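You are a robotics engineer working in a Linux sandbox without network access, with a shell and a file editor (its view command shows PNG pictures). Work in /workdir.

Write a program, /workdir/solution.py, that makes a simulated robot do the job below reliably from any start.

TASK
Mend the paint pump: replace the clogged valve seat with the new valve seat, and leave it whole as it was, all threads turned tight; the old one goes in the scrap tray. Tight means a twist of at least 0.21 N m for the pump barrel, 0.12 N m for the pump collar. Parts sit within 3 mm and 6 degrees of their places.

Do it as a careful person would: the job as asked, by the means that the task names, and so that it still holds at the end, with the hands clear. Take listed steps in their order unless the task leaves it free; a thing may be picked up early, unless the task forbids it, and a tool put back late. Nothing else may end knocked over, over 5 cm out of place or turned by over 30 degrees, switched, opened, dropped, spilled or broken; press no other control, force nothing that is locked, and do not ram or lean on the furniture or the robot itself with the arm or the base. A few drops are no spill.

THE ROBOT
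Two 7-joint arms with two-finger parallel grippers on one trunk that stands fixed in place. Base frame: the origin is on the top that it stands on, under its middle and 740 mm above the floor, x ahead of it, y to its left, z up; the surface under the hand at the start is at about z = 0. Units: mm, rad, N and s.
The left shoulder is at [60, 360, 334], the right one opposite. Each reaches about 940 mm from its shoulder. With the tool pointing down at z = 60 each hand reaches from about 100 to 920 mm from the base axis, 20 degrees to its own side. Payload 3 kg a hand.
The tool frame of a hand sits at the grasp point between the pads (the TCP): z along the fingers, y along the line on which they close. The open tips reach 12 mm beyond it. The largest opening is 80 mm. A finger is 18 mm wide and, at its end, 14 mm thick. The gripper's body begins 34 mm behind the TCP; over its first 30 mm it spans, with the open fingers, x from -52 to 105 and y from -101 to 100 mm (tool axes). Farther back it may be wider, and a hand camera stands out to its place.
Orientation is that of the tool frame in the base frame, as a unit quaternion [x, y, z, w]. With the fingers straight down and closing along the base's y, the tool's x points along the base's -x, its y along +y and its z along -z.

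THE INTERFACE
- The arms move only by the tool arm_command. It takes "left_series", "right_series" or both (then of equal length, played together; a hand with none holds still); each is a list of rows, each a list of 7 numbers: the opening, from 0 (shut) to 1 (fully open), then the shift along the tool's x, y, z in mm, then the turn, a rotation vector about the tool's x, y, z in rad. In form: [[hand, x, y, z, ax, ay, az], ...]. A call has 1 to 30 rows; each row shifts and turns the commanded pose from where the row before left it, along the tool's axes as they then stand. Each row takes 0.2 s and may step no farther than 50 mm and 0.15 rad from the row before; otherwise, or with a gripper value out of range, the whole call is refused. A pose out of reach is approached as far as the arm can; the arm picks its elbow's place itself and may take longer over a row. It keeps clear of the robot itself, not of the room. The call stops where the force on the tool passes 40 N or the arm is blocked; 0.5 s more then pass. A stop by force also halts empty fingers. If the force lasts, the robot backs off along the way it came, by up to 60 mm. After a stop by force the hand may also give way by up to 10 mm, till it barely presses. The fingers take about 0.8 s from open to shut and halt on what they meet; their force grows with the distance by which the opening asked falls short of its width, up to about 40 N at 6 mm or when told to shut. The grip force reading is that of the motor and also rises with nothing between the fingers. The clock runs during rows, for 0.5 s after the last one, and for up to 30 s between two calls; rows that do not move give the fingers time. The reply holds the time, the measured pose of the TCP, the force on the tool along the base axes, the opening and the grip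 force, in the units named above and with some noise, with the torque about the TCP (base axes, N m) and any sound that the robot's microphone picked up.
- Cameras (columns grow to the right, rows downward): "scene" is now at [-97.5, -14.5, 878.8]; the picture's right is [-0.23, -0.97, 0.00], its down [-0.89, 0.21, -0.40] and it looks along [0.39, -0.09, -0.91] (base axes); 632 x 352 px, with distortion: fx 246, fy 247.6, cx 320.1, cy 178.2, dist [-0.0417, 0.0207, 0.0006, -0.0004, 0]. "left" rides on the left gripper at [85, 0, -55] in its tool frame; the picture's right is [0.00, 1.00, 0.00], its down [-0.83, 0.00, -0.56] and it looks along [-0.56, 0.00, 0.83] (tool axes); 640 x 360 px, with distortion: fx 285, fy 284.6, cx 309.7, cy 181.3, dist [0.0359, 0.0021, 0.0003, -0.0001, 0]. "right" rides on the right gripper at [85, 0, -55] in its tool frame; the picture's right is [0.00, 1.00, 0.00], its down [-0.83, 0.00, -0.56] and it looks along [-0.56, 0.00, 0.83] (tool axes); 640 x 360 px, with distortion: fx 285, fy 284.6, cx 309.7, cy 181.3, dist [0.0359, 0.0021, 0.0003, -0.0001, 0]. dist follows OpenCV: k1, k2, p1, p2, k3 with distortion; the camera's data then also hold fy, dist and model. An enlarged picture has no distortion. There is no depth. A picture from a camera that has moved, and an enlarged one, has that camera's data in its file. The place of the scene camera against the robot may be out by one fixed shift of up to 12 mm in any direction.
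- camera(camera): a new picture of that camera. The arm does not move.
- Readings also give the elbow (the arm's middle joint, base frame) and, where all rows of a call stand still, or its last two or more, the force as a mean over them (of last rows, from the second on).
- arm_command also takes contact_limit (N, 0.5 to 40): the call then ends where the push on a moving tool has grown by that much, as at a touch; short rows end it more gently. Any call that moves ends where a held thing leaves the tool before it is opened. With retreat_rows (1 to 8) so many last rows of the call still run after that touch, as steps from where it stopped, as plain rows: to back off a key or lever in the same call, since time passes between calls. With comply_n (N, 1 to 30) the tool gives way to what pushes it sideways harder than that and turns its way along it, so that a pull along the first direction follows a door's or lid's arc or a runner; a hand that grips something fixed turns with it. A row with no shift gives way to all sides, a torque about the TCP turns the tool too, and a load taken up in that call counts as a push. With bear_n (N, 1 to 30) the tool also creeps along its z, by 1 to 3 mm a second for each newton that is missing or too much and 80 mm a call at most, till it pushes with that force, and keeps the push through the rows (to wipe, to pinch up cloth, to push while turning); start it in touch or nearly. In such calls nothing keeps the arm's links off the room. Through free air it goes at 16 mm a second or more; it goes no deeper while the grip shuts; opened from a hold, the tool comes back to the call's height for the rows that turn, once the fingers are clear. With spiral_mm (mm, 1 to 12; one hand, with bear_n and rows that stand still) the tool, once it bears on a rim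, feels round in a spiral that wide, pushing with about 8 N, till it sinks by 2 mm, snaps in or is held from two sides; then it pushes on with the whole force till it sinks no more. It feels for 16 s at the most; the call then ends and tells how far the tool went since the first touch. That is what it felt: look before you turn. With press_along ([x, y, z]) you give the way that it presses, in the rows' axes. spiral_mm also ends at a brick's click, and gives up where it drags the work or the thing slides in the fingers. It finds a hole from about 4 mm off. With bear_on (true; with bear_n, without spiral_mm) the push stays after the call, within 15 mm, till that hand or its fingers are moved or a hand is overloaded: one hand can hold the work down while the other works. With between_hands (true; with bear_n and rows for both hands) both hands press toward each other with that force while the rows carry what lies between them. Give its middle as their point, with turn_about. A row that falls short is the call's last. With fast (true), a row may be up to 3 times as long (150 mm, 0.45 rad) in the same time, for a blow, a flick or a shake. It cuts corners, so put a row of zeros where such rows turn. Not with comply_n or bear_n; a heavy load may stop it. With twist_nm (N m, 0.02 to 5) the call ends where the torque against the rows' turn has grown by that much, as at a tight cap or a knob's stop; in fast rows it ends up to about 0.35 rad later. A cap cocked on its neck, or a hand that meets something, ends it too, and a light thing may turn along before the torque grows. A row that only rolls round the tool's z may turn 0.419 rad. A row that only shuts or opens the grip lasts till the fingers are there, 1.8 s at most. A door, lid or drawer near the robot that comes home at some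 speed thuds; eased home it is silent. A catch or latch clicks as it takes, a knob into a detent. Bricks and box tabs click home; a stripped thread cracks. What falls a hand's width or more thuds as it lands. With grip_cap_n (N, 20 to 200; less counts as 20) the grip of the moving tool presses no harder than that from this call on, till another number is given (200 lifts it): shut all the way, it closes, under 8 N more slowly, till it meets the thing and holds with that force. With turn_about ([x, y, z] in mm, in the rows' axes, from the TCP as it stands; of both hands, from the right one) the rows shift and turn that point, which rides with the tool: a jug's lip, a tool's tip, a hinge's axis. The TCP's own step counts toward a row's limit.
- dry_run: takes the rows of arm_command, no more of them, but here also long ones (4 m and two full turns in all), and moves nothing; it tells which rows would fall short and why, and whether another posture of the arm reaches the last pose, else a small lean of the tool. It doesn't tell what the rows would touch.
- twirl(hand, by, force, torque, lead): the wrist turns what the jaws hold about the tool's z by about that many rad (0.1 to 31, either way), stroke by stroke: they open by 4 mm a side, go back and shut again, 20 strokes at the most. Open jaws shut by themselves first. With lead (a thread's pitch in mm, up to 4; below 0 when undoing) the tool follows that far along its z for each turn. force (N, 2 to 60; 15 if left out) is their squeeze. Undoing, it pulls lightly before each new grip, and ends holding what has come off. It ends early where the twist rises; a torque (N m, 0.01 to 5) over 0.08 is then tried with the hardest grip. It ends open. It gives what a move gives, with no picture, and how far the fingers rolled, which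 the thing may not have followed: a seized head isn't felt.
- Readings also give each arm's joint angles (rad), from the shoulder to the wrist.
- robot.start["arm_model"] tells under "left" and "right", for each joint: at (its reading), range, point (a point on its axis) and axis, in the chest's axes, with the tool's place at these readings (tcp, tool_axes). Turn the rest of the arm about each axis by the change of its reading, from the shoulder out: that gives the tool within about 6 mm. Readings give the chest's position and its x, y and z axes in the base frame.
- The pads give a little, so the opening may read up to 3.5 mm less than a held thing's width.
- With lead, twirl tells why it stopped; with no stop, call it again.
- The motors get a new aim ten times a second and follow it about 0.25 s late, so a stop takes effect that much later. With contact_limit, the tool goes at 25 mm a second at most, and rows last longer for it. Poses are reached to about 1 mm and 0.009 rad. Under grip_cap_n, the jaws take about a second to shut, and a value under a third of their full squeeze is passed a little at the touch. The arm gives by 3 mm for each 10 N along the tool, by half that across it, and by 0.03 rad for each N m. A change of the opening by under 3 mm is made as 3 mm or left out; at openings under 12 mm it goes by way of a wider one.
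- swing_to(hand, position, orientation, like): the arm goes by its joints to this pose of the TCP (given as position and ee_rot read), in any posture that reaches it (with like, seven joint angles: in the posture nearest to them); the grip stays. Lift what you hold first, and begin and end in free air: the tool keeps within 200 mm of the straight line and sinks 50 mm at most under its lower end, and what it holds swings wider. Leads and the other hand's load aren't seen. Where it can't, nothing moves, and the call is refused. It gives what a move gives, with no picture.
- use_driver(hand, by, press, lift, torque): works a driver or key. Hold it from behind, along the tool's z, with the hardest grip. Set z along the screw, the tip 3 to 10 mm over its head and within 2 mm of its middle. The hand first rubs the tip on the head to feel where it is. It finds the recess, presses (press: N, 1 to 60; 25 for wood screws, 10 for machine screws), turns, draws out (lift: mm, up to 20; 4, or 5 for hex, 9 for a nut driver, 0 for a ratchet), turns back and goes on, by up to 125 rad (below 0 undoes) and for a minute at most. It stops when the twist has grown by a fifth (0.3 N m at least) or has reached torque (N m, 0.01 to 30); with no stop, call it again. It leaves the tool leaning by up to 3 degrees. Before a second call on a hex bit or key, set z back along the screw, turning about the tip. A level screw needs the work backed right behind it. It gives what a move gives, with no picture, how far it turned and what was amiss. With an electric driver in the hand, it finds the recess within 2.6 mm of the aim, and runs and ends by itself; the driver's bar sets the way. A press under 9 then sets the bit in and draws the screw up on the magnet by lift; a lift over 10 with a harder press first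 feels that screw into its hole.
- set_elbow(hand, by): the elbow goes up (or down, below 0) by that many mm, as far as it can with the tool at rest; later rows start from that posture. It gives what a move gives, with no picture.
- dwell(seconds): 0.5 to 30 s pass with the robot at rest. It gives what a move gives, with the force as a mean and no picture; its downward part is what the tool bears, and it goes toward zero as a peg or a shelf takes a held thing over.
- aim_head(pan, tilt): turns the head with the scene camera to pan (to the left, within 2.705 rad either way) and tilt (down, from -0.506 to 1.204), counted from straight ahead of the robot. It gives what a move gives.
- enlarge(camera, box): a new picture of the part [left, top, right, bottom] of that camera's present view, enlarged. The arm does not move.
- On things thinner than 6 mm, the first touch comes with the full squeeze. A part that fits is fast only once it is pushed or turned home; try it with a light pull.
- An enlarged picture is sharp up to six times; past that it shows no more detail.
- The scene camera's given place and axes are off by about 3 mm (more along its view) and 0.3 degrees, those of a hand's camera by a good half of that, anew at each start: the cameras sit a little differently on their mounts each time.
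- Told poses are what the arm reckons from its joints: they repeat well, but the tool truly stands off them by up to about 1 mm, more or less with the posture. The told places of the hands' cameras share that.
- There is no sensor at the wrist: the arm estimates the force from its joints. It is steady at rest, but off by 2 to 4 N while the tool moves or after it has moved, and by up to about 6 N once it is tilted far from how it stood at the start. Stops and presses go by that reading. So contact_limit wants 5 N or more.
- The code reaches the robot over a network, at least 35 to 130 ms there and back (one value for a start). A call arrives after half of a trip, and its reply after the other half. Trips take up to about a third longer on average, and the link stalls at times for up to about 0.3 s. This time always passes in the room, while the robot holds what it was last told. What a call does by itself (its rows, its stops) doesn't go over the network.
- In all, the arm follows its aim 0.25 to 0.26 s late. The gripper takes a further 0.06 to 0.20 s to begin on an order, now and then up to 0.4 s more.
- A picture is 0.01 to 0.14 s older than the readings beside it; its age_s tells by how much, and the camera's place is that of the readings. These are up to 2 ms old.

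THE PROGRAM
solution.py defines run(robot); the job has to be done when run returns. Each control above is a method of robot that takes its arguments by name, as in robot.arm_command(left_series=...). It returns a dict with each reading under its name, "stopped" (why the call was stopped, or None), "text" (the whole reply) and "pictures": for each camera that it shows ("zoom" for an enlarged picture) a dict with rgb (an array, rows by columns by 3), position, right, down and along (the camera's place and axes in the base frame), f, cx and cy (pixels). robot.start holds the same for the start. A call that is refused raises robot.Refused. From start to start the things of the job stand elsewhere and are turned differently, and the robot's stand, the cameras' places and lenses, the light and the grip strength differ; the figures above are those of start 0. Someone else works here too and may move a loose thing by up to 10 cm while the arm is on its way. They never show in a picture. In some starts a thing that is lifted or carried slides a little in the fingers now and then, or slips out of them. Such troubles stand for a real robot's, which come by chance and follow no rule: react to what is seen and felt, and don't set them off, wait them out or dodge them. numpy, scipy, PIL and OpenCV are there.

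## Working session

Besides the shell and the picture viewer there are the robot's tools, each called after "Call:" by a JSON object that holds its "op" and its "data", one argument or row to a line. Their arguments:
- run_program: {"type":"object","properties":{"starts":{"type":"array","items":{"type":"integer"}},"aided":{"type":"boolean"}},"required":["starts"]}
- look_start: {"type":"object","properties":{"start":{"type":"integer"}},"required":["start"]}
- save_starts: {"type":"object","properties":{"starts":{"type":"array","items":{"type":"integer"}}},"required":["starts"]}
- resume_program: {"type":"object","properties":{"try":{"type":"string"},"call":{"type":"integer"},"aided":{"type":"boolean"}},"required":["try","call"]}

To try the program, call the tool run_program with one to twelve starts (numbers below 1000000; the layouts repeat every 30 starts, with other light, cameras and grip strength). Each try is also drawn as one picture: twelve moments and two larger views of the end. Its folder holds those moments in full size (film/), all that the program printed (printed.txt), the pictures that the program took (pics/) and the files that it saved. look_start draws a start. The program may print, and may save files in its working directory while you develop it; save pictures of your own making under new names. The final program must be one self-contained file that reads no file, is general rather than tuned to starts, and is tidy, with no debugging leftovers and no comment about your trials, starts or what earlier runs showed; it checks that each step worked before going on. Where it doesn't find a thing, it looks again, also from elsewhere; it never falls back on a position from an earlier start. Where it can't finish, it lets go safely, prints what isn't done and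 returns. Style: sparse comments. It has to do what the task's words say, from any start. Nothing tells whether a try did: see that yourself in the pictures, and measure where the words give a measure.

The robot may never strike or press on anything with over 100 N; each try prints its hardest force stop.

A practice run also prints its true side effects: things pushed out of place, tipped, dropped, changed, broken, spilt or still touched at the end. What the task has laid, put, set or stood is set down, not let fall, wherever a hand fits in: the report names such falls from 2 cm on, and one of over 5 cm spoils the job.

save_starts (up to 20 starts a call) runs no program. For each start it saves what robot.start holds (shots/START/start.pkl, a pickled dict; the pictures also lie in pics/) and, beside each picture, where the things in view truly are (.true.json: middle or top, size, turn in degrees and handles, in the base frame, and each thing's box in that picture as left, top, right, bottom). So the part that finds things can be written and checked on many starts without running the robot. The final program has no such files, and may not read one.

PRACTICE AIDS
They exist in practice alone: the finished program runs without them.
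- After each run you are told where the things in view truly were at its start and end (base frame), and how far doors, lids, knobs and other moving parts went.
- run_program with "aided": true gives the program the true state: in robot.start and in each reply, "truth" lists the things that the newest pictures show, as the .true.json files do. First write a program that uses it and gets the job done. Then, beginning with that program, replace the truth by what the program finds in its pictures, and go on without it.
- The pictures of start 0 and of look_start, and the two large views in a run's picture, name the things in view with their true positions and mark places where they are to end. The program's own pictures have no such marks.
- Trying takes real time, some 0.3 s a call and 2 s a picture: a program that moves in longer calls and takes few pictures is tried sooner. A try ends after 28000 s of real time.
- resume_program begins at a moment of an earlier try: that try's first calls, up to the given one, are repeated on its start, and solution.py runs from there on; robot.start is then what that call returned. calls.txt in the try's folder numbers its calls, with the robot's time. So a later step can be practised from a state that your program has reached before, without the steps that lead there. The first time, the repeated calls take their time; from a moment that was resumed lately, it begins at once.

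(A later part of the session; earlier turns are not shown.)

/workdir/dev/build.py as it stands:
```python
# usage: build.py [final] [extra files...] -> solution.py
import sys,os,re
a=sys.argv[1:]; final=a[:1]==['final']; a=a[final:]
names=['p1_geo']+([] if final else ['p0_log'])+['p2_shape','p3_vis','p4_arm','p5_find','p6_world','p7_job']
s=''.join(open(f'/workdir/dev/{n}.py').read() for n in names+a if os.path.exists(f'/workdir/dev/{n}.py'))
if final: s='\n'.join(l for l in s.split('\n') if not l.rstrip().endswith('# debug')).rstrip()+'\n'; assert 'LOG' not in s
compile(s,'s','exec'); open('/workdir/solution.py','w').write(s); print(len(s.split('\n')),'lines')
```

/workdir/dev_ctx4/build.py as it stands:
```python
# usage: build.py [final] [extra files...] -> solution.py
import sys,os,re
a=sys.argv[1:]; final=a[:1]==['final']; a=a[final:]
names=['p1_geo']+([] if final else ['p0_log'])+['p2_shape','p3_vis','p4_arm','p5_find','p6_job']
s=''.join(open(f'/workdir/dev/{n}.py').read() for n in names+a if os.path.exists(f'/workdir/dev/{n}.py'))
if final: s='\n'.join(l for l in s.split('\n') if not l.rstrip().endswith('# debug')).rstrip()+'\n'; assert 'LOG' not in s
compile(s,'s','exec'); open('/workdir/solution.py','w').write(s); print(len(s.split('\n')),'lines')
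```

```bash
cd /workdir && sed -n 361,720p dev/p7_job.py; cat dev/lg.sh dev/lf.sh dev/vt.py dev/ed.py
```

```text
        return [pose_at(self.tub.at(pitch * a / TAU) + turn(UP * a) @ spoke, pose[3] + a, pose[4])
                for a in np.linspace(0, angle, int(np.ceil(abs(angle) / 0.135)) + 1)]

    def sight_barrel(self):
        """How far the barrel stands above its seat, and how far the tub has turned. The head goes with the tub."""
        LOG.tag = 'barrel'  # debug
        view = self.look(self.wrench, self.tub.at(185), 75)
        self.sight_tub(view, 15)
        barrel, score = on_axis(view, self.home(self.barrel), np.arange(-1, 16, 0.5), 0.2)
        LOG('   barrel', barrel.foot - self.tub.at(BOSS), round(score, 2), LOG.truth('pump barrel', 'pump collar', 'pump head'))  # debug
        if score < 0.4:
            raise Failed('the barrel is not on the tub')
        along = self.sight_yaw(view)
        self.nozzle += along
        return barrel.foot[2] - BOSS, along

    def approach_barrel(self):
        self.travel(self.wrench, self.at_barrel(UNDER_COLLAR, 75))
        self.wrench.open(58)
        seen, _ = self.sight_barrel()
        if abs(seen - self.rise) > 1.5:
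            self.rise = max(seen, 0)

    def wind(self, angle, press, height=UNDER_COLLAR):
        """Grip the barrel and turn it, with the hand aimed `press` mm low so that the tub holds on the table."""
        arm = self.wrench
        way = self.orbit(self.at_barrel(self.rise + height), -max(angle, 0))
        arm.go(self.at_barrel(self.rise + height, 75), *way, step=20)
        arm.settle(way[-1], 0.6)
        if not 34 < arm.shut() < 46:
            raise Failed('the barrel is not between the fingers')
        arm.go(*self.orbit(shifted(way[-1], -UP * press), angle, PITCH))

    def let_off(self, angle):
        """Let go after a turn, stand off and look; gives the angle by which the tub went along."""
        arm = self.wrench
        LOG('   twist', arm.torque[2], arm.force)  # debug
        arm.open(58)
        way = self.orbit(arm.pose, -min(angle, 0))
        arm.go(*way, shifted(way[-1], 75 * toward(self.last)), self.at_barrel(UNDER_COLLAR, 75), step=20)
        seen, along = self.sight_barrel()
        self.rise = np.clip(0.7 * (self.rise + PITCH * (angle - along) / TAU) + 0.3 * seen, 0, THREAD + 0.5)
        LOG('stroke', np.degrees([angle, along, self.yaw]).round(1), 'rise', round(self.rise, 2), round(seen, 2))  # debug
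        return along

    def stroke(self, angle, press, height=UNDER_COLLAR):
        self.wind(angle, press, height)
        return self.let_off(angle)

    def unscrew(self):
        """Undo the barrel, and keep hold of it."""
        arm, self.tight = self.wrench, False
        self.approach_barrel()
        stuck = self.rise < 1.5
        for _ in range(int(6 * TAU / self.span)):
            if stuck:
                stuck = self.stroke(0.45, 2.7) > 0.2
            elif self.rise + PITCH * self.span / TAU < THREAD + 0.4:
                stuck = self.stroke(self.span, 0.8) > 0.5
            else:
                self.clear_nozzle()
                self.wind(self.span, 0.5)
                height, force = arm.p[2], arm.force[2]
                arm.nudge(UP * 3.5, 1.2)
                LOG('pull', arm.p[2] - height, arm.force[2] - force)  # debug
                if arm.p[2] - height > 2.2 and arm.force[2] - force > -6.5:
                    return
                arm.nudge(-UP * 3.5, 1.2)
                self.let_off(self.span)
        raise Failed('the barrel does not come off')

    def parking(self, arm):
        """A patch of table where the barrel can stand, and the side to hold it from."""
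        for foot in islice(self.bare_spots(85), 40):
            for side in self.last + np.radians([0, 20, -20, 40, -40, 60, -60, 90, -90, 130, -130]):
                ways = [side_grip(foot + UP * (UNDER_COLLAR + up), side, back)
                        for up, back in ((150, 0), (0, 0), (30, 75), (150, 75))]
                if all(a.room(ways, a.hull(58), self.obstacles(a, self.barrel, self.head), 0.25) > 22
                       for a in {arm, self.wrench}):
                    return foot, side
        raise Failed('there is no room to set the barrel down')

    def sight_cap(self):
        """Where the head is in the hand that holds the barrel, or None. The camera sees nothing else of it."""
        LOG.tag = 'cap'  # debug
        arm, head = self.hand, Body(HEAD, self.load().at(SUNK))
        view = arm.look(head.at(28), 40)
        shifts = grid((-12, 12.1, 0.8), (-16, 12, 0.8)) @ [toward(arm.pose[3]), UP]
        head = head.moved(shifts[view.match(head, shifts, 0.8).argmax()])
        head = head.moved(fit(lambda x: [(view, head.moved(x))], [2, 2, 2]))
        LOG('   cap', (head.foot - self.load().at(SUNK)) @ turn(UP * arm.pose[3]), round(view.match(head)[0], 2), LOG.truth('pump barrel', 'pump head'))  # debug
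        return (head.at(28) - arm.p) @ arm.axes if view.match(head)[0] > 0.5 else None

    def follow_cap(self):
        """Correct the held barrel by how far its head has moved in the hand."""
        arm, cap = self.hand, self.sight_cap()
        if cap is not None and self.cap is not None:
            moved, ahead = arm.axes @ (cap - self.cap), toward(arm.pose[3])
            swing = np.cross(UP, ahead) * (moved @ ahead) / (SUNK + 28 - UNDER_COLLAR)
            self.held = in_hand(self.load().moved(UP * moved[2], swing, UNDER_COLLAR), arm.p, arm.axes)
        self.cap = cap
        return cap is not None

    def park(self):
        arm, turned = self.hand, self.hand.pose[3]
        foot, side = self.parking(arm)
        LOG('PLAN parking', foot[:2], np.degrees(side).round())  # debug
        self.travel(arm, carry_pose(self.held, foot + UP * 45, side))
        self.follow_cap()
        self.set_loose_barrel(self.touch_down(foot, side, upright_tilt(self.held)))
        self.nozzle = side + np.pi if self.nozzle is None else self.nozzle + side - turned
        self.hand = None
        arm.open(58)
        arm.go(backed(arm.pose, 80), step=15)
        LOG.tag = 'parked'  # debug
        self.sight_parked(self.look(arm, self.barrel.body.at(80), 85))

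    def take_off_barrel(self):
        arm = self.wrench
        self.parking(arm)
        self.unscrew()
        self.set_loose_barrel(Body(BARREL, at_height(self.tub.foot, arm.p[2] - UNDER_COLLAR - 1.3)))
        self.lift(arm, [self.barrel, self.head], UP * (222 - self.barrel.body.foot[2]))
        self.cap = self.held.at(SUNK + 28)
        self.park()

    def take_barrel(self, arms):
        """Pick the loose barrel up, from the side that brings the nozzle back right; False if none of the arms can."""
        body, tilt = self.barrel.body, SIDEWAYS - lean(self.barrel.body.axes)
        sides = [bearing(body.axes[:, 2]) + np.pi]
        if body.upright():
            wanted = self.last + (self.nozzle or 0) - self.first_nozzle - self.yaw
            sides = wanted + np.array(sorted(wrap(SIDES), key=abs))
        for side, arm in product(sides, arms):
            pose = side_grip(body.at(UNDER_COLLAR), side, 0, tilt)
            ways = [backed(pose, 80), backed(pose, 40), pose]
            obstacles = self.obstacles(arm, self.barrel, self.head) + self.spout()
            if arm.room(ways, arm.hull(58), obstacles) > 4 and self.reach(arm, ways[0]):
                break
        else:
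            return False
        LOG('PLAN barrel', arm.name[0], np.degrees([side, tilt]).round())  # debug
        arm.open(58)
        LOG.tag = 'parked'  # debug
        self.sight_parked(self.look(arm, body.at(80), 85))
        pose = side_grip(self.barrel.body.at(UNDER_COLLAR), side, 0, tilt)
        arm.go(backed(pose, 50), pose, step=15)
        arm.settle(pose, 0.6)
        if abs(arm.shut() - self.barrel.width) > 3:
            raise Failed('the barrel is not between the fingers')
        self.hand, self.held = arm, in_hand(self.barrel.body, arm.p, arm.axes)
        self.cap = self.sight_cap() if body.upright() else None
        self.lift(arm, [self.barrel, self.head], UP * 40)
        return True

    def move_barrel(self):
        if not self.take_barrel(self.arms):
            raise Failed('the barrel cannot be reached')
        self.park()

    def put_on_barrel(self):
        arm = self.wrench
        self.travel(arm, self.at_barrel(UNDER_COLLAR, 75))
        LOG.tag = 'stack'  # debug
        view = self.look(arm, self.tub.at(165), 70)
        self.sight_tub(view, 12)
        self.sight_yaw(view)
        if not self.take_barrel([arm]):
            self.move_barrel()
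            if not self.take_barrel([arm]):
                raise Failed('the barrel cannot be brought to the tub')
        turned = arm.pose[3]
        for aside in (0, 1, -1, 1j, -1j):
            aim = self.tub.foot + 1.8 * turn(UP * self.last) @ [aside.real, aside.imag, 0]
            self.travel(arm, carry_pose(self.held, aim + UP * 228, self.last))
            if not self.follow_cap():
                raise Failed('the barrel has shifted in the fingers')
            arm.go(carry_pose(self.held, aim + UP * 208, self.last), step=8)
            arm.settle(carry_pose(self.held, aim + UP * 208, self.last), 0.4, self.held.foot)
            for height in (177, 148):
                pose = carry_pose(self.held, aim + UP * height, self.last)
                if arm.move(pose, step=4, contact_limit=7) and arm.move(pose, step=2, contact_limit=5):
                    break
                arm.settle(pose, 0.4, self.held.foot)
            else:
                self.rise = THREAD + self.lower(BOSS + THREAD, 9, 6)
                LOG('barrel set on', self.rise)  # debug
                if self.rise < THREAD + 2:
                    break
            arm.nudge(UP * (228 - self.load().foot[2]), 6)
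        else:
            raise Failed('the barrel does not go over the parts')
        self.hand, self.nozzle = None, self.nozzle + self.last - turned
        self.fit_in(self.barrel, self.head)
        arm.go(*self.orbit(shifted(arm.pose, -UP), -self.span, PITCH))
        self.let_off(-self.span)

    def screw_home(self):
        """Turn the barrel till the tub goes along although it is pressed down: that takes over twice the twist asked."""
        for _ in range(int(5 * TAU / self.span) + 16):
            angle = np.clip((self.rise - 1.1) * TAU / PITCH, 0.38, self.span)
            if self.stroke(-angle, 1.8) < -0.08 - 0.05 * angle:
                return self.rise < 2
        return False

    def tighten(self):
        self.approach_barrel()
        for _ in range(4):
            if not self.tight and not self.screw_home():
                self.take_off_barrel()
                raise Failed('the barrel does not screw home')
            self.tight, back = True, np.clip(0.1 - self.yaw, -self.span, self.span)
            if abs(back) < 0.1:
                break
            # Eased off the table, the tub turns back long before the thread would give.
            self.tight = back - self.stroke(back, -0.8 * np.sign(back)) < 0.1
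        else:
            self.tight = self.tight or self.screw_home()
        self.clear_nozzle()
        # If the tub follows the collar too, both threads hold.
        if not any(self.stroke(-0.15, 0.8, ON_COLLAR) < -0.05 for _ in range(10)):
            self.tight = False
            raise Failed('the collar does not come tight')

    def turn_head(self, angle):
        top = self.head.body.at(HEAD.height + 1)
        for arm, side in product(sorted(self.arms, key=lambda a: a is not self.wrench), self.nozzle + SIDES[::12]):
            poses = [pose_at(top, side + k * angle) for k in np.linspace(0, 1, 2 + int(abs(angle) / 0.14))]
            if (arm.room(poses, arm.hull(52), self.obstacles(arm, self.head)) > 8
                    and self.reach(arm, backed(poses[0], 40))):
                arm.open(52)
                arm.go(poses[0], step=10)
                arm.settle(poses[0])
                arm.shut()
                arm.go(*poses[1:])
                arm.open(52)
                arm.go(backed(poses[-1], 40))
                self.nozzle += angle
                return
        raise Failed('the head cannot be reached')

    def clear_nozzle(self):
        """Turn the nozzle away if it points at the hand on the barrel."""
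        apart = wrap(self.nozzle - self.last)
        if abs(apart) < 1.35:
            self.turn_head(np.copysign(1.7, apart) - apart)
            self.approach_barrel()

    def straighten_head(self):
        for _ in range(5):
            askew = self.sight_nozzle()
            if abs(askew) < 0.045:
                return
            self.turn_head(-np.clip(askew, -1.6, 1.6))
        raise Failed('the nozzle does not point as it did')

    def mend(self):
        """Do whatever is still to be done."""
        inner = (self.new, self.poppet, self.cage, self.spring)
        self.plan_strokes()
        if self.barrel.fitted and not all(part.fitted for part in inner):
            self.take_off_barrel()
        if not self.barrel.body.upright() or self.barrel.body.foot[2] > 60 and not self.barrel.fitted:
            self.move_barrel()
        for part in (self.cage, self.poppet):
            if part.fitted and self.old.fitted:
                self.set_aside(part)
        if not self.scrapped():
            self.scrap(self.old)
        for part in inner:
            if not part.fitted:
                self.insert(part)
        if not self.barrel.fitted:
            self.put_on_barrel()
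        self.tighten()
        self.straighten_head()
        self.withdraw(*self.arms)

    def scrapped(self):
        return bool(self.old.body) and self.in_tray(self.old.body.middle())

    def back_off(self):
        """Take the hands out of the work, with whatever is still between the fingers."""
        reply = self.robot.dwell(seconds=1.5)
        for arm in self.arms:
            arm.read(reply)
            if arm is self.hand:
                for part in self.carried:
                    part.last_seen = arm.p
                if arm.width > 8:
                    arm.held_width, foot = arm.width, self.load().foot
                    over_neck = norm((foot - self.tub.foot)[:2]) < 40
                    arm.nudge(UP * max(20, over_neck * (222 - foot[2])), 8, contact_limit=20)
                    continue
                self.hand = None
            if not arm.opening:
                arm.open(arm.width + 18)
            if arm.p[2] < 330:
                arm.nudge(-85 * arm.axes[:, 2], 10, contact_limit=20)
                arm.nudge(UP * max(330 - arm.p[2], 1), 10, contact_limit=20)

    def empty_hand(self):
        if self.hand and self.barrel in self.carried:
            self.park()
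        elif self.hand:
            self.land(*self.carry(self.lid_spots() + self.table_spots(), 40, self.hand.pose[4]))
            for part in self.carried:
                part.forget()

    def undone(self):
        left = [('the old seat is not in the scrap tray', not self.scrapped()),
                ('the new seat is not fitted', not self.new.fitted),
                ('the pump is not whole', not all(p.fitted for p in self.parts if p not in (self.old, self.new))),
                ('the threads are not known to be tight', not self.tight)]
        return [words for words, so in left if so]

    def run(self):
        troubles = []
        while len(troubles) < 10 and max(map(troubles.count, troubles), default=0) < 4:
            try:
                if troubles:
                    self.back_off()
                if self.painted is None:
                    self.survey()
                    self.find_furniture()
                else:
                    self.spot_tub(TUB)
                    self.find_furniture()
                    self.empty_hand()
                    self.take_stock()
                self.find_lost()
                self.mend()
                print('Done: the new seat is fitted, the threads are tight and the old seat is in the tray.')
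                return
            except (Failed, self.robot.Refused) as trouble:
                troubles.append(str(trouble))
                LOG('TROUBLE', trouble, LOG.where())  # debug
        for step in (self.back_off, self.empty_hand, lambda: self.withdraw(*self.arms)):
            with suppress(Failed, self.robot.Refused):
                step()
        print('Not done:', '; '.join([troubles[-1], *self.undone()]))


def run(robot):
    Job(robot).run()
#!/bin/bash
# lg.sh run [from-pattern] [lines]  (no arm steps)
grep -v " \. [lr] n=" /workdir/runs/$1/log.txt | grep -v " shot " | sed 's/np.float64//g; s/  */ /g; s/pump //g; s/paint //g; s/\.0\b//g' | sed -n "/${2:-.}/,\$p" | head -${3:-400} | cut -c1-${W:-170}
#!/bin/bash
# lf.sh run t0 t1 (all lines in a time span)
awk -v a=$2 -v b=$3 '$1+0>=a && $1+0<=b' /workdir/runs/$1/log.txt | sed 's/np.float64//g; s/  */ /g; s/pump //g; s/paint //g; s/\.0\b//g' | cut -c1-${W:-190}
import os,pickle,glob,json,sys,time
exec(''.join(open(f'/workdir/dev/{n}.py').read() for n in ('p1_geo','p2_shape','p3_vis','p4_arm','p5_find') if os.path.exists(f'/workdir/dev/{n}.py')))
np.set_printoptions(precision=2,suppress=True,linewidth=200)
Z6=np.zeros(6)
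def loadpic(f):
    c=json.load(open(f[:-3]+'json')); c['rgb']=cv2.imread(f)[...,::-1]; return c
def draw(view,items,gamma=.7,s=1,text=''):
    im=np.ascontiguousarray((255*(view.rgb/255)**gamma).astype('u1')[...,::-1]); im=cv2.resize(im,None,fx=s,fy=s,interpolation=cv2.INTER_CUBIC)
    for b in items:
        for u,v in (view.project(b) if isinstance(b,np.ndarray) else view.trace(b)[1]): cv2.circle(im,(int((u+.5)*s),int((v+.5)*s)),0 if s<2 else 1,(0,0,255),-1)
    cv2.putText(im,text,(5,15),0,.5,(255,0,255)); return im
def mont(ims,cols,f='/tmp/m1.png',size=None):
    size=size or ims[0].shape[1::-1]; ims=[cv2.resize(i,size,interpolation=cv2.INTER_AREA) for i in ims]
    while len(ims)%cols: ims.append(ims[0]*0)
    cv2.imwrite(f,np.vstack([np.hstack(ims[i:i+cols]) for i in range(0,len(ims),cols)]))
def shots(run):
    out=[]
    with open(f'/workdir/runs/{run}/shots.pkl','rb') as f:
        while True:
            try: d=pickle.load(f)
            except EOFError: return out
            d['pic']['rgb']=cv2.imdecode(d['pic']['png'],1); d['T']={t['name']:t for t in d['truth'] or []}; out.append(d)
def audit(pairs,reach=0.8,name=''):
    """per rim / flank residuals (mm): dr, dz"""
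    D={}
    for view,b in pairs:
        local,px,n=view.trace(b)
        if not len(local): continue
        r=np.hypot(local[:,0],local[:,1]); rims={tuple(v) for v in np.vstack(b.solid.profiles).round(3)}
        sc=np.array([view.scale(p) for p in local@b.axes.T+b.foot]); off,w=view.edges(px,n,np.clip(reach*np.median(sc),2,14))
        J=[((view.project((local+d*.01)@b.axes.T+b.foot)-px)*n).sum(1)*100 for d in (local*[1,1,0]/r[:,None],UP)]
        for i in range(len(local)):
            k=(round(r[i],3),round(local[i,2],3))
            if k not in rims: k=('flank',int(np.searchsorted(np.unique(np.vstack(b.solid.profiles)[:,1]),local[i,2])),round(r[i]))
            D.setdefault(k,[]).append((J[0][i]/sc[i],J[1][i]/sc[i],off[i]/sc[i],w[i]))
    print(name)
    for k in sorted(D,key=lambda k:(k[0]=='flank',k[1])):
        a=np.array(D[k]); x=np.zeros(2)
        if len(a)<15: continue
        for it in range(20):
            w=a[:,3]/(1+((a[:,2]-a[:,:2]@x)/(.5 if it<8 else .15))**2)**2; x=np.linalg.solve(a[:,:2].T*w@a[:,:2]+.3*np.eye(2),a[:,:2].T*w@a[:,2])
        e=a[:,2]-a[:,:2]@x; print('  ',*k,f'n={len(a)} trust={a[:,3].mean():.2f} dr={x[0]:.2f} dz={x[1]:.2f} inl={(a[:,3]*(abs(e)<.2)).sum()/a[:,3].sum():.2f}')
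import re
def mounts(run):
    L=open(f'/workdir/runs/{run}/log.txt').read(); M={}
    for c in ('left','right'):
        m=re.search(r'cal %s \[(.*?)\] \[(.*?)\]'%c,L)
        if m: M[c]=np.r_[np.fromstring(m[1],sep=' '),np.fromstring(m[2],sep=' ')/1000]
    m=re.search(r'scene mount \[(.*?)\]',L); M['scene']=np.fromstring(m[1],sep=' ') if m else Z6
    return M
def toolof(view,n,cam):
    st=pickle.load(open(f'/workdir/shots/{n}/start.pkl','rb')); v0=View(st['pictures'][cam]); R=Rotation.from_quat(st[cam+'_ee_rot']).as_matrix()
    A=view.told_axes@(R.T@v0.told_axes).T; return view.told-A@(R.T@(v0.told-st[cam+'_position'])),A
def crop(view,items,point,r=22,out=420,text='',col=(0,0,255)):
    c=view.project(point); k=out/(2*r*view.scale(point)); Mx=np.array([[k,0,out/2-k*c[0]],[0,k,out/2-k*c[1]]])
    im=cv2.warpAffine(np.ascontiguousarray((255*(view.rgb/255)**.65).astype('u1')[...,::-1]),Mx,(out,out),flags=cv2.INTER_CUBIC)
    for b,cc in zip(items,(col,(0,255,0),(255,255,0))):
        for u,v in (view.project(b) if isinstance(b,np.ndarray) else view.trace(b)[1])@Mx[:,:2].T+Mx[:,2]: cv2.circle(im,(int(round(u)),int(round(v))),1,cc,-1)
    cv2.putText(im,text,(5,15),0,.45,(255,0,255)); return im
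def finger_plane(view,p,A,w):
    face=np.c_[np.full(1,0),np.zeros((1,2))]
    ys,zs=np.meshgrid(np.arange(3,17,.2)+w/2,np.arange(-2,11,1.0)); pts=np.stack([9+0*ys,ys,zs],-1)
    g=view.soft.mean(2); ds=np.arange(-5,5,.05); sc=[]
    if not view.shows(view.project(p+(pts*[1,-1,1]).reshape(-1,3)@A.T)).all(): return None
    for d in ds:
        a,b=(np.diff(view.sample(g,p+(pts*[1,k,1]+[0,d,0])@A.T),axis=1) for k in (1,-1))
        sc.append((a*b).sum()/np.sqrt((a*a).sum()*(b*b).sum()))
    return round(ds[np.argmax(sc)],2),round(max(sc),2)
def sub(f,a,b):
    f='/workdir/dev/'+f; s=open(f).read(); assert s.count(a)==1,(f,s.count(a),a); open(f,'w').write(s.replace(a,b))
def between(f,a,b,new):
    f='/workdir/dev/'+f; s=open(f).read(); assert s.count(a)==1,(f,s.count(a),a); i=s.index(a); j=s.index(b,i+1) if b else len(s); open(f,'w').write(s[:i]+new+s[j:])
```

```bash
cd /workdir && python3 dev/build.py
```

```text
1907 lines
```

Call:
{"op": "run_program", "data": {
  "starts": [0,2,4,10],
  "aided": true
}}

```text
start 0: the program ran to its end; ended at 1001 s after 629 calls; force stops 0; side effects: none; picture: runs/028_start0/film.png
truly, at the start (base frame, mm): valve seat middle [371.0, -109.0, 10.0], turned 58.0 degrees; pump barrel middle [350.0, 100.0, 178.0], turned -90.0 degrees; pump collar middle [350.0, 100.0, 222.0], turned -90.0 degrees; pump head middle [350.0, 79.0, 270.0], turned -90.0 degrees; pump scrap top [188.0, -114.0, 4.0], turned -144.0 degrees; leaflet middle [615.0, 11.0, 133.0], turned -88.0 degrees; paint tub middle [350.0, 100.0, 72.0], turned -90.0 degrees
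truly, at the end (base frame, mm): pump plunger middle [356.0, 105.0, 236.0], turned -90.0 degrees; pump barrel middle [355.0, 105.0, 178.0], turned 57.0 degrees; pump collar middle [355.0, 105.0, 222.0], turned 57.0 degrees; pump head middle [356.0, 84.0, 270.0], turned -90.0 degrees; clogged valve seat middle [187.0, -116.0, 14.0], turned -57.0 degrees; pump scrap top [188.0, -114.0, 4.0], turned -144.0 degrees
Done: the new seat is fitted, the threads are tight and the old seat is in the tray.

start 2: the program ran to its end; ended at 879 s after 530 calls; force stops 0; side effects: none; picture: runs/028_start2/film.png
truly, at the start (base frame, mm): pump barrel middle [250.0, 100.0, 178.0], turned -90.0 degrees; pump collar middle [250.0, 100.0, 222.0], turned -90.0 degrees; pump head middle [250.0, 79.0, 270.0], turned -90.0 degrees; pump scrap top [291.0, -91.0, 4.0], turned -110.0 degrees; leaflet middle [531.0, 25.0, 133.0], turned -94.0 degrees; table easel middle [866.0, 448.0, 605.0], turned 175.0 degrees; easel back leg middle [853.0, 301.0, 553.0], turned to -0.0 degrees (shut 0.0, open 30.0); scrap tray middle [291.0, -91.0, 14.0], turned -110.0 degrees
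truly, at the end (base frame, mm): steel poppet middle [210.0, 142.0, 133.0], turned -84.0 degrees; poppet cage middle [302.0, 105.0, 142.0], turned -86.0 degrees; spring middle [301.0, 105.0, 166.0], turned -86.0 degrees; pump barrel middle [260.0, 271.0, 46.0], turned 41.0 degrees; pump collar middle [260.0, 271.0, 90.0], turned 41.0 degrees; pump head middle [254.0, 250.0, 112.0], turned -107.0 degrees; clogged valve seat middle [292.0, -90.0, 14.0], turned -86.0 degrees; pump scrap top [291.0, -91.0, 4.0], turned -110.0 degrees
truly, parts that move: easel back leg turns from 0 (shut) to 30 (open) degrees: -0 at the start, -0 to -0 on the way, -0 at the end
Not done: there is no room to turn the barrel; the new seat is not fitted; the pump is not whole; the threads are not known to be tight

start 4: the program ran to its end; ended at 1184 s after 801 calls; force stops 0; side effects: none; picture: runs/028_start4/film.png
truly, at the start (base frame, mm): valve seat middle [331.0, 19.0, 10.0], turned -172.0 degrees; pump barrel middle [300.0, 150.0, 178.0], turned -90.0 degrees; pump collar middle [300.0, 150.0, 222.0], turned -90.0 degrees; pump head middle [300.0, 129.0, 270.0], turned -90.0 degrees; pump scrap top [245.0, -118.0, 4.0], turned -129.0 degrees; leaflet middle [499.0, -31.0, 133.0], turned -89.0 degrees; paint tub middle [300.0, 150.0, 72.0], turned -90.0 degrees; easel back leg middle [903.0, 351.0, 553.0], turned to -0.0 degrees (shut 0.0, open 30.0); table easel middle [916.0, 498.0, 605.0], turned 175.0 degrees
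truly, at the end (base frame, mm): pump plunger middle [317.0, 151.0, 236.0], turned -93.0 degrees; pump barrel middle [317.0, 151.0, 178.0], turned 86.0 degrees; pump collar middle [317.0, 151.0, 222.0], turned 86.0 degrees; pump head middle [316.0, 130.0, 270.0], turned -93.0 degrees; clogged valve seat middle [245.0, -120.0, 14.0], turned -88.0 degrees; pump scrap top [245.0, -118.0, 4.0], turned -129.0 degrees
truly, parts that move: easel back leg turns from 0 (shut) to 30 (open) degrees: -0 at the start, -0 to -0 on the way, -0 at the end
Done: the new seat is fitted, the threads are tight and the old seat is in the tray.

start 10: the program ran to its end; ended at 661 s after 373 calls; force stops 0; side effects: none; picture: runs/028_start10/film.png
truly, at the start (base frame, mm): valve seat middle [116.0, -48.0, 10.0], turned -39.0 degrees; pump barrel middle [200.0, 100.0, 178.0], turned -90.0 degrees; pump collar middle [200.0, 100.0, 222.0], turned -90.0 degrees; pump head middle [200.0, 79.0, 270.0], turned -90.0 degrees; pump scrap top [186.0, -194.0, 4.0], turned -106.0 degrees; leaflet middle [451.0, -212.0, 133.0], turned -94.0 degrees
truly, at the end (base frame, mm): valve seat middle [240.0, 28.0, 134.0], turned 80.0 degrees; steel poppet middle [196.0, 115.0, 133.0], turned -47.0 degrees; poppet cage middle [286.0, 74.0, 142.0], turned -47.0 degrees; spring middle [286.0, 74.0, 166.0], turned -47.0 degrees; pump barrel middle [320.0, 237.0, 46.0], turned -175.0 degrees; pump collar middle [320.0, 237.0, 90.0], turned -175.0 degrees; pump head middle [314.0, 217.0, 112.0], turned -106.0 degrees; clogged valve seat middle [190.0, -194.0, 14.0], turned -48.0 degrees; pump scrap top [186.0, -194.0, 4.0], turned -106.0 degrees
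truly, parts that move: easel back leg turns from 0 (shut) to 30 (open) degrees: -0 at the start, -0 to -0 on the way, -0 at the end
Not done: there is no room to turn the barrel; the new seat is not fitted; the pump is not whole; the threads are not known to be tight
```

```bash
cd /workdir; dev/lg.sh 028_start0
```

```text
 33.9 cal left [-0.34 1. 0.86] [-0.8 -1.48 2.85] [349.13 101.04 0. ] [0.72 0.78 0.77 0.71]
 33.9 white left [1.06 0.97 0.97]
 33.9 fingers left 1.199999999999985 0.7972204
 63.2 cal right [-1.72 -0.49 -4.75] [-0.58 2.06 -0.52] [350.08 99.21 0. ] [0.77 0.78 0.71 0.84]
 63.2 white right [1.04 0.97 0.99]
 63.2 fingers right 0.24999999999998845 0.71363324
 63.2 white scene [0.99 1.01 1. ]
 63.2 scene mount [ -2.41 -7.68 -10.65 0. 0. -0. ] nozzle -1.5759364410088477
 74.8 leaflet (array([526., 10., 0.]), (0.015000000000000556)) tray (array([ 186.25, -116. , 0. ]), (0.625))
 74.8 identify new seat [ 368.37 -112.25 0. ] [(0, (0.81)), (180, (0.77)), (58, (0.5)), (112, (0.5))]
 83.4 identify new seat [ 369.12 -112.66 0. ] [(0, (0.88)), (180, (0.55)), (58, (0.47)), (58, (0.46))]
 83.4 found new seat [ 371.12 -110.25 10. ] 0 0.88 [('valve seat', [371, -109, 10], 58, 0)]
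 83.4 PLAN strokes l [ 80. 150.]
 98.5 tub [349.86 100.05] 0.93 [('tub', [350, 100, 72], -90, 0)]
 98.5 barrel [0.05 0.1 1.15] 0.8 [('barrel', [350, 100, 178], -90, 0), ('collar', [350, 100, 222], -90, 0), ('head', [350, 79, 270], -90, 0)]
 111.4 twist -0.44 [-4.9 1.1 11.6]
 114.8 tub [349.86 99.94] 0.92 [('tub', [350, 100, 72], -90, 0)]
 114.8 barrel [0.1 0.14 1.36] 0.81 [('barrel', [350, 100, 178], -64, 0), ('collar', [350, 100, 223], -64, 0), ('head', [350, 79, 270], -90, 0)]
 114.8 stroke [25.8 0.1 0.9] rise 0.56 1.36
 129.5 twist -0.43 [ 4.1 -1.6 4.9]
 132.9 tub [349.64 99.5 ] 0.93 [('tub', [350, 100, 72], -90, 0)]
 132.9 barrel [0.01 0.2 2.42] 0.81 [('barrel', [350, 100, 180], 86, 0), ('collar', [350, 100, 224], 86, 0), ('head', [350, 79, 270], -90, 0)]
 132.9 stroke [150. -0. 0.8] rise 1.99 2.42
 151 twist -0.44 [3.9 4.9 2. ]
 154.5 tub [349.07 100.31] 0.93 [('tub', [349, 100, 72], -89, 0)]
 154.5 barrel [0.14 0.21 3.98] 0.81 [('barrel', [349, 100, 181], -124, 0), ('collar', [349, 100, 225], -124, 0), ('head', [350, 80, 270], -89, 0)]
 154.5 stroke [150. 0.6 1.4] rise 3.46 3.98
 171.2 twist -0.6 [ 8.2 -1.5 3. ]
 174.8 tub [348.86 100.65] 0.92 [('tub', [349, 101, 72], -89, 0)]
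 174.8 barrel [0.1 0.07 5.28] 0.78 [('barrel', [349, 101, 182], 27, 0), ('collar', [349, 101, 226], 27, 0), ('head', [349, 80, 270], -89, 0)]
 174.8 stroke [150. 0.4 1.8] rise 4.88 5.28
 189.6 twist -0.34 [ 7.2 -2. 1.2]
 193 tub [348.74 100.66] 0.94 [('tub', [349, 101, 72], -89, 0)]
 193 barrel [0.03 0.07 6.45] 0.77 [('barrel', [349, 101, 183], 178, 0), ('collar', [349, 101, 228], 178, 0), ('head', [349, 80, 270], -89, 0)]
 193 stroke [150. 0.1 1.9] rise 6.23 6.45
 211.4 twist -0.5 [ 6.2 -1.3 2.5]
 215 tub [348.67 100.85] 0.93 [('tub', [349, 101, 72], -89, 0)]
 215 barrel [0.03 0.08 7.76] 0.77 [('barrel', [349, 101, 185], -31, 0), ('collar', [349, 101, 229], -31, 0), ('head', [349, 80, 270], -88, 0)]
 215 stroke [150. 0.2 2.1] rise 7.56 7.76
 231.7 twist -0.36 [5.5 0.6 4.7]
 235 tub [348.77 101.09] 0.93 [('tub', [349, 101, 72], -89, 0)]
 235 barrel [0.06 0.07 8.63] 0.78 [('barrel', [349, 101, 186], 119, 0), ('collar', [349, 101, 230], 119, 0), ('head', [349, 80, 270], -88, 0)]
 235 stroke [150. 0.1 2.2] rise 8.76 8.63
 250.4 pull -0.10569867004855382 -9
 251.6 twist -0.35 [ 6.3 -1. 0.4]
 255 tub [348.35 101.1 ] 0.94 [('tub', [348, 101, 72], -88, 0)]
 255 barrel [-0.03 0.04 9.93] 0.77 [('barrel', [348, 101, 187], -90, 0), ('collar', [348, 101, 231], -90, 0), ('head', [349, 80, 270], -88, 0)]
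 255 stroke [150. 0.3 2.5] rise 9.98 9.93
 270.9 pull 3.7049090836097776 -1.8
 273.9 PLAN parking [350. 270.] 60
 277.2 cap [-0.01 1.26 0.93] 0.93 [('barrel', [349, 271, 91], 41, 1), ('head', [344, 250, 157], -106, 1)]
 282.8 set down barrel 1.4
 285.7 parked [348.42 270.82 0. ] 0.71 [('barrel', [349, 271, 46], 41, 0), ('head', [343, 250, 112], -106, 0)]
 285.7 nozzle -105.52899945730427
 290.9 PLAN cag l [60. 0. 0.]
 293.1 tub [347.34 101.9 ] 0.76 [('tub', [348, 101, 72], -88, 0)]
 293.1 take cage [346.48 102.29 164.5 ] 0.81 [('poppet cage', [347, 101, 165], -88, 0)]
 304.1 gripped [-0.28 0.05 0. ] 24.5
 310.6 held cage [0. 0. 0.] tilt 0 [0.76 0.74 0.69]
 316.7 set down cage -0
 321.2 PLAN pop l [60. 0. 0.]
 323.4 tub [347.3 101.75] 0.76 [('tub', [348, 101, 72], -88, 0)]
 323.4 take poppet [346.29 102.12 159. ] 0.88 [('steel poppet', [347, 101, 159], -87, 0)]
 329.5 gripped [-0.79 -0.12 0.01] 14.3
 334.9 held poppet [ 0.97 -0.05 -1.76] tilt 2.3 [0.25 0.23 0.62]
 340.5 set down poppet -0.1
 344.5 PLAN old l [60. 0. 0.]
 346.9 tub [347.39 101.77] 0.74 [('tub', [348, 101, 72], -88, 0)]
 346.9 take old seat [346.96 102.26 146. ] 0.64 [('clogged valve seat', [348, 101, 146], -87, 0)]
 355.4 gripped [-0.52 0.13 0. ] 17.4
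 370.8 held old seat [-0.27 -0.28 0.47] tilt -0 [0.69 0.73 0.68]
 370.8 tray 312 0.9982973
 376.7 set down old seat 0.5
 379.5 scrapped 0.6842479484528021 [('clogged valve seat', [187, -116, 14], -57, 0)]
 383 PLAN new l [105. 0. 0.]
 384.9 take new seat [ 370.56 -108.33 10. ] 0.78 [('valve seat', [371, -109, 10], 58, 0)]
 390.9 gripped [-0.18 -0.17 -0. ] 17.7
 398.2 TROUBLE a part slipped from the left hand ['mend:1833', 'insert:1497', 'fetch:1474', 'carry:1398', 'reach:914', 'travel:677', 'go:652', 'move:645', 'command:619', 
 415.4 leaflet (array([523.5, 12.5, 0. ]), (5.551115123125783e-16)) tray (array([ 186.25, -116. , 0. ]), (0.625))
 425 tub [347.28 102.26] 0.81 [('tub', [348, 101, 72], -88, 0)]
 425 stack new seat [-0.48 -0.43 -1.95] 1 0 [('valve seat', [312, -73, 12], 33, 115)]
 430.9 identify new seat [310.59 -74.86 0. ] [(112, (0.62)), (112, (0.62)), (180, (0.51)), (0, (0.47))]
 438.4 identify new seat [310.2 -74.84 0. ] [(112, (0.6)), (112, (0.6)), (58, (0.58)), (58, (0.56))]
 438.4 found new seat [312.07 -73.15 11.9 ] 112 0.6 [('valve seat', [312, -73, 12], 33, 115)]
 438.4 PLAN strokes l [280. 80.]
 459.7 PLAN new l [250. 17. 17.]
 462.1 take new seat [312.8 -71.17 11.9 ] 0.58 [('valve seat', [312, -73, 12], 33, 115)]
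 468.1 gripped [-1.26 -1.89 -0.39] 23.2
 484 set down new seat 0.3
 491.6 identify new seat [477.44 359.89 0. ] [(112, (0.63)), (112, (0.62)), (58, (0.6)), (58, (0.59))]
 497.8 identify new seat [476.63 359.07 0. ] [(112, (0.54)), (112, (0.54)), (58, (0.49)), (112, (0.46))]
 497.8 found new seat [474.85 360.87 11.9 ] 112 0.54 [('valve seat', [475, 359, 12], 17, 115)]
 504.1 PLAN new l [ 89. 26. -86.]
 506.1 take new seat [475.14 360.64 11.9 ] 0.6 [('valve seat', [475, 359, 12], 17, 115)]
 512.4 gripped [ 0.24 -0.5 0.11] 23.6
 536.2 set down new seat 2.4
 549.8 identify new seat [384.94 63.53 124. ] [(0, (0.88)), (180, (0.8)), (58, (0.57)), (58, (0.57))]
 559.6 identify new seat [384.86 63.19 124. ] [(0, (0.86)), (180, (0.53)), (58, (0.51)), (58, (0.5))]
 559.6 found new seat [384.19 65.89 134. ] 0 0.86 [('valve seat', [385, 65, 134], -7, 0)]
 563.6 PLAN new l [45. 0. 0.]
 565.7 take new seat [384.47 65.98 134. ] 0.81 [('valve seat', [385, 65, 134], -7, 0)]
 575.6 gripped [-0.24 -0.15 0. ] 18
 580.5 held new seat [0. 0. 0.] tilt -0 [0.84 0.76 0.71]
 583.4 held new seat [0. 0. 0.] tilt 0 [0.79 0.73 0.68]
 583.4 tub [347.29 101.77] 0.62 [('tub', [348, 101, 72], -88, 0)]
 589 insert new seat 0.1 [ 0.46 0.24 136.21]
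 591.7 tub [347.16 101.87] 0.76 [('tub', [348, 101, 72], -88, 0)]
 591.7 stack new seat [-0.23 -0.5 1.68] 2 0.81 [('valve seat', [348, 101, 146], -7, 0)]
 594.4 PLAN pop l [45. 0. 0.]
 596.9 take poppet [309.34 62.55 133. ] 0.76 [('steel poppet', [310, 62, 133], -87, 0)]
 612.9 gripped [-0.13 0.12 -0. ] 13.9
 618 held poppet [0. 0. 0.] tilt -0 [0.68 0.54 0.57]
 620.5 held poppet [-0.47 -0.13 -0.79] tilt -2.1 [0.55 0.59 0.58]
 620.5 tub [347.14 101.59] 0.72 [('tub', [348, 101, 72], -88, 0)]
 626.1 insert poppet -0.6 [ 0.23 -0.28 149.39]
 628.5 tub [347.29 102.05] 0.78 [('tub', [348, 101, 72], -88, 0)]
 628.5 stack poppet [-0.48 -0.83 1.63] 2 0.91 [('steel poppet', [348, 101, 159], -84, 0)]
 631.3 PLAN cag l [45. 0. 0.]
 633.6 take cage [386.78 138.59 141.5 ] 0.85 [('poppet cage', [388, 137, 142], -86, 0)]
 640.3 gripped [-0.76 0.35 0. ] 24.2
 645.9 held cage [-0.46 0.01 -0.58] tilt -1.1 [0.54 0.67 0.61]
 648.5 held cage [ 0.19 -0.22 0.49] tilt 0.5 [0.6 0.65 0.56]
 648.5 tub [347.2 101.82] 0.76 [('tub', [348, 101, 72], -88, 0)]
 656.1 insert cage -0.2 [ 0.7 0.02 146.82]
 659.4 tub [347.16 101.86] 0.77 [('tub', [348, 101, 72], -88, 0)]
 659.4 stack spring [ 0.36 -0.02 0.09] 1 0.76 [('spring', [349, 100, 189], -86, 0)]
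 659.4 stack cage [ 0.47 -0.13 -0.08] 0 0.7 [('poppet cage', [348, 101, 165], -86, 0)]
 665.3 tub [347.35 102.9 ] 0.76 [('tub', [348, 101, 72], -88, 0)]
 671.4 PLAN barrel l [383. 65.]
 673.5 parked [346.91 269.43 0. ] 0.68 [('barrel', [349, 271, 46], 41, 0), ('head', [343, 250, 112], -106, 0)]
 673.5 nozzle -106.01917221332049
 679.7 cap [ 2.16 -0.33 1.16] 0.94 [('barrel', [349, 269, 46], 40, 0), ('head', [344, 249, 112], -107, 0)]
 688.4 cap [ 0.38 -1.74 -0.64] 0.46 [('barrel', [347, 99, 273], -62, 0), ('head', [329, 109, 340], 151, 0)]
 688.4 TROUBLE the barrel has shifted in the fingers ['mend:1835', 'put_on_barrel:1738']
 698.4 leaflet (array([526., 4., 0.]), (0.04500000000000065)) tray (array([ 186.25, -116. , 0. ]), (0.625))
 698.4 PLAN parking [350. 270.] 410
 709 cap [ 1.57 -0.16 1.07] 0.87 [('barrel', [353, 271, 91], 66, 0), ('head', [355, 250, 157], -81, 0)]
 714.8 set down barrel -0.1
 717.8 parked [351.16 271.44 0. ] 0.71 [('barrel', [352, 271, 46], 66, 0), ('head', [355, 250, 112], -81, 0)]
 717.8 nozzle -82.46444534504685
 728.2 tub [347.13 102.02] 0.79 [('tub', [348, 101, 72], -88, 0)]
 728.2 stack spring [ 0.5 -0.12 0.26] 1 0.85 [('spring', [349, 100, 189], -86, 0)]
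 728.2 stack cage [ 0.76 -0.05 -0.35] 1 0.82 [('poppet cage', [348, 101, 165], -86, 0)]
 728.2 PLAN strokes l [ 80. 150.]
 733.9 tub [348.43 101.37] 0.78 [('tub', [348, 101, 72], -88, 0)]
 738.4 PLAN barrel l [85. 65.]
 740.3 parked [351.62 271.35 0. ] 0.73 [('barrel', [352, 271, 46], 66, 0), ('head', [355, 250, 112], -81, 0)]
 740.3 nozzle -81.42714353224588
 745.8 cap [ 0.16 -0.07 1.4 ] 0.93 [('barrel', [352, 271, 46], 66, 0), ('head', [355, 250, 112], -81, 0)]
 752.8 cap [-0.32 0.03 1.21] 0.92 [('barrel', [348, 101, 273], 61, 0), ('head', [349, 79, 339], -86, 0)]
 790.1 barrel set on 9.525149297017009
 794.9 twist 0.23 [-2.1 -0.4 -0.4]
 802 tub [348.48 101.44] 0.93 [('tub', [348, 101, 72], -88, 0)]
 802 barrel [ 0.1 -0. 8.76] 0.75 [('barrel', [348, 101, 186], -88, 0), ('collar', [348, 101, 230], -88, 0), ('head', [350, 81, 270], -87, 0)]
 802 stroke [-150. 0.3 2.7] rise 8.42 8.76
 806.3 tub [348.45 101.45] 0.93 [('tub', [348, 101, 72], -88, 0)]
 806.3 barrel [0.06 0.02 8.72] 0.76 [('barrel', [348, 101, 186], -88, 0), ('collar', [348, 101, 230], -88, 0), ('head', [350, 81, 270], -87, 0)]
 822.5 twist 0.03 [0.2 1.6 5.7]
 830 tub [348.43 101.68] 0.92 [('tub', [348, 101, 72], -88, 0)]
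 830 barrel [0.04 0.06 7.53] 0.75 [('barrel', [348, 101, 185], 123, 0), ('collar', [348, 101, 229], 123, 0), ('head', [350, 81, 270], -87, 0)]
 830 stroke [-150. 0.1 2.7] rise 7.28 7.53
 840.4 twist 0.36 [ 3.1 -0.3 1.2]
 847.2 tub [348.35 101.52] 0.93 [('tub', [348, 101, 72], -88, 0)]
 847.2 barrel [0.11 0.06 6.35] 0.77 [('barrel', [348, 101, 184], -26, 0), ('collar', [348, 101, 228], -26, 0), ('head', [350, 81, 270], -87, 0)]
 847.2 stroke [-150. -0.2 2.5] rise 6.12 6.35
 863.5 twist 0.2 [5. 0.2 1.4]
 870.7 tub [348.4 101.77] 0.93 [('tub', [348, 101, 72], -88, 0)]
 870.7 barrel [-0.01 0.03 4.34] 0.74 [('barrel', [348, 101, 182], -176, 0), ('collar', [348, 101, 226], -176, 0), ('head', [350, 81, 270], -87, 0)]
 870.7 stroke [-150. 0. 2.6] rise 4.71 4.34
 881.1 twist 0.03 [ 1.2 -1. 3.7]
 888.4 tub [348.46 101.31] 0.93 [('tub', [348, 101, 72], -88, 0)]
 888.4 barrel [-0.04 0.15 3.52] 0.82 [('barrel', [348, 101, 181], 34, 0), ('collar', [348, 101, 225], 34, 0), ('head', [350, 81, 270], -87, 0)]
 888.4 stroke [-150. -0.1 2.5] rise 3.48 3.52
 899.3 twist 0.07 [1.6 2.5 6.3]
 906.5 tub [348.41 101.33] 0.92 [('tub', [348, 101, 72], -88, 0)]
 906.5 barrel [-0.06 0.12 2.28] 0.8 [('barrel', [348, 101, 180], -115, 0), ('collar', [348, 101, 224], -115, 0), ('head', [350, 81, 270], -87, 0)]
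 906.5 stroke [-150. 0. 2.6] rise 2.25 2.28
 918.9 twist 0.32 [2.5 6. 3.9]
 925.7 tub [348.8 101.73] 0.92 [('tub', [349, 101, 72], -89, 0)]
 925.7 barrel [ 0.04 -0. 1.32] 0.76 [('barrel', [349, 101, 179], 108, 0), ('collar', [349, 101, 223], 108, 0), ('head', [350, 81, 270], -87, 0)]
 925.7 stroke [-137.5 -0.3 2.2] rise 1.17 1.32
 934.7 twist -0.33 [-5.4 4.1 8.5]
 939 tub [348.84 101.42] 0.92 [('tub', [349, 101, 72], -89, 0)]
 939 barrel [-0.03 0.08 1.16] 0.8 [('barrel', [349, 101, 178], 86, 0), ('collar', [349, 101, 223], 86, 0), ('head', [350, 81, 270], -87, 0)]
 939 stroke [-21.8 -0.1 2.1] rise 1.04 1.16
 946.4 twist -0.11 [-5.8 3.5 11.2]
 950.2 tub [349.2 101.85] 0.92 [('tub', [349, 101, 72], -89, 0)]
 950.2 barrel [-0.09 -0.02 0.81] 0.8 [('barrel', [349, 101, 178], 65, 0), ('collar', [349, 101, 222], 65, 0), ('head', [350, 81, 270], -88, 0)]
 950.2 stroke [-21.8 -0.1 1.9] rise 0.84 0.81
 957.2 twist 0.46 [ 0.2 4.9 10.8]
 961.2 tub [352.47 103.45] 0.88 [('tub', [352, 103, 72], -96, 0)]
 961.2 barrel [-0.07 0.03 0.86] 0.77 [('barrel', [352, 103, 178], 53, 0), ('collar', [352, 103, 222], 53, 0), ('head', [351, 83, 270], -94, 0)]
 961.2 stroke [-21.8 -6.7 -4.8] rise 0.76 0.86
 970.9 twist -0.35 [-1.1 -0.1 -7.8]
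 974.7 tub [353.05 103.13] 0.91 [('tub', [353, 103, 72], -87, 0)]
 974.7 barrel [-0.11 -0.06 0.67] 0.81 [('barrel', [353, 103, 178], 64, 0), ('collar', [353, 103, 222], 64, 0), ('head', [355, 82, 270], -85, 0)]
 974.7 stroke [10.5 8.9 4.1] rise 0.75 0.67
 984.1 twist 0.19 [0.2 0.9 1. ]
 987.5 tub [355.41 105.05] 0.9 [('tub', [355, 105, 72], -92, 0)]
 987.5 barrel [ 0.01 -0.07 0.77] 0.78 [('barrel', [355, 105, 178], 57, 0), ('collar', [355, 105, 222], 57, 0), ('head', [356, 84, 270], -90, 0)]
 987.5 stroke [-8.6 -4.9 -0.9] rise 0.73 0.77
 993.3 tub [353.47 105.11] 0.83 [('tub', [355, 105, 72], -92, 0)]
 993.3 nozzle [-89.3 -0.97 -90.29] [ 0.92 1.08 254.91] 0.78 [('head', [356, 84, 270], -90, 0)]
```

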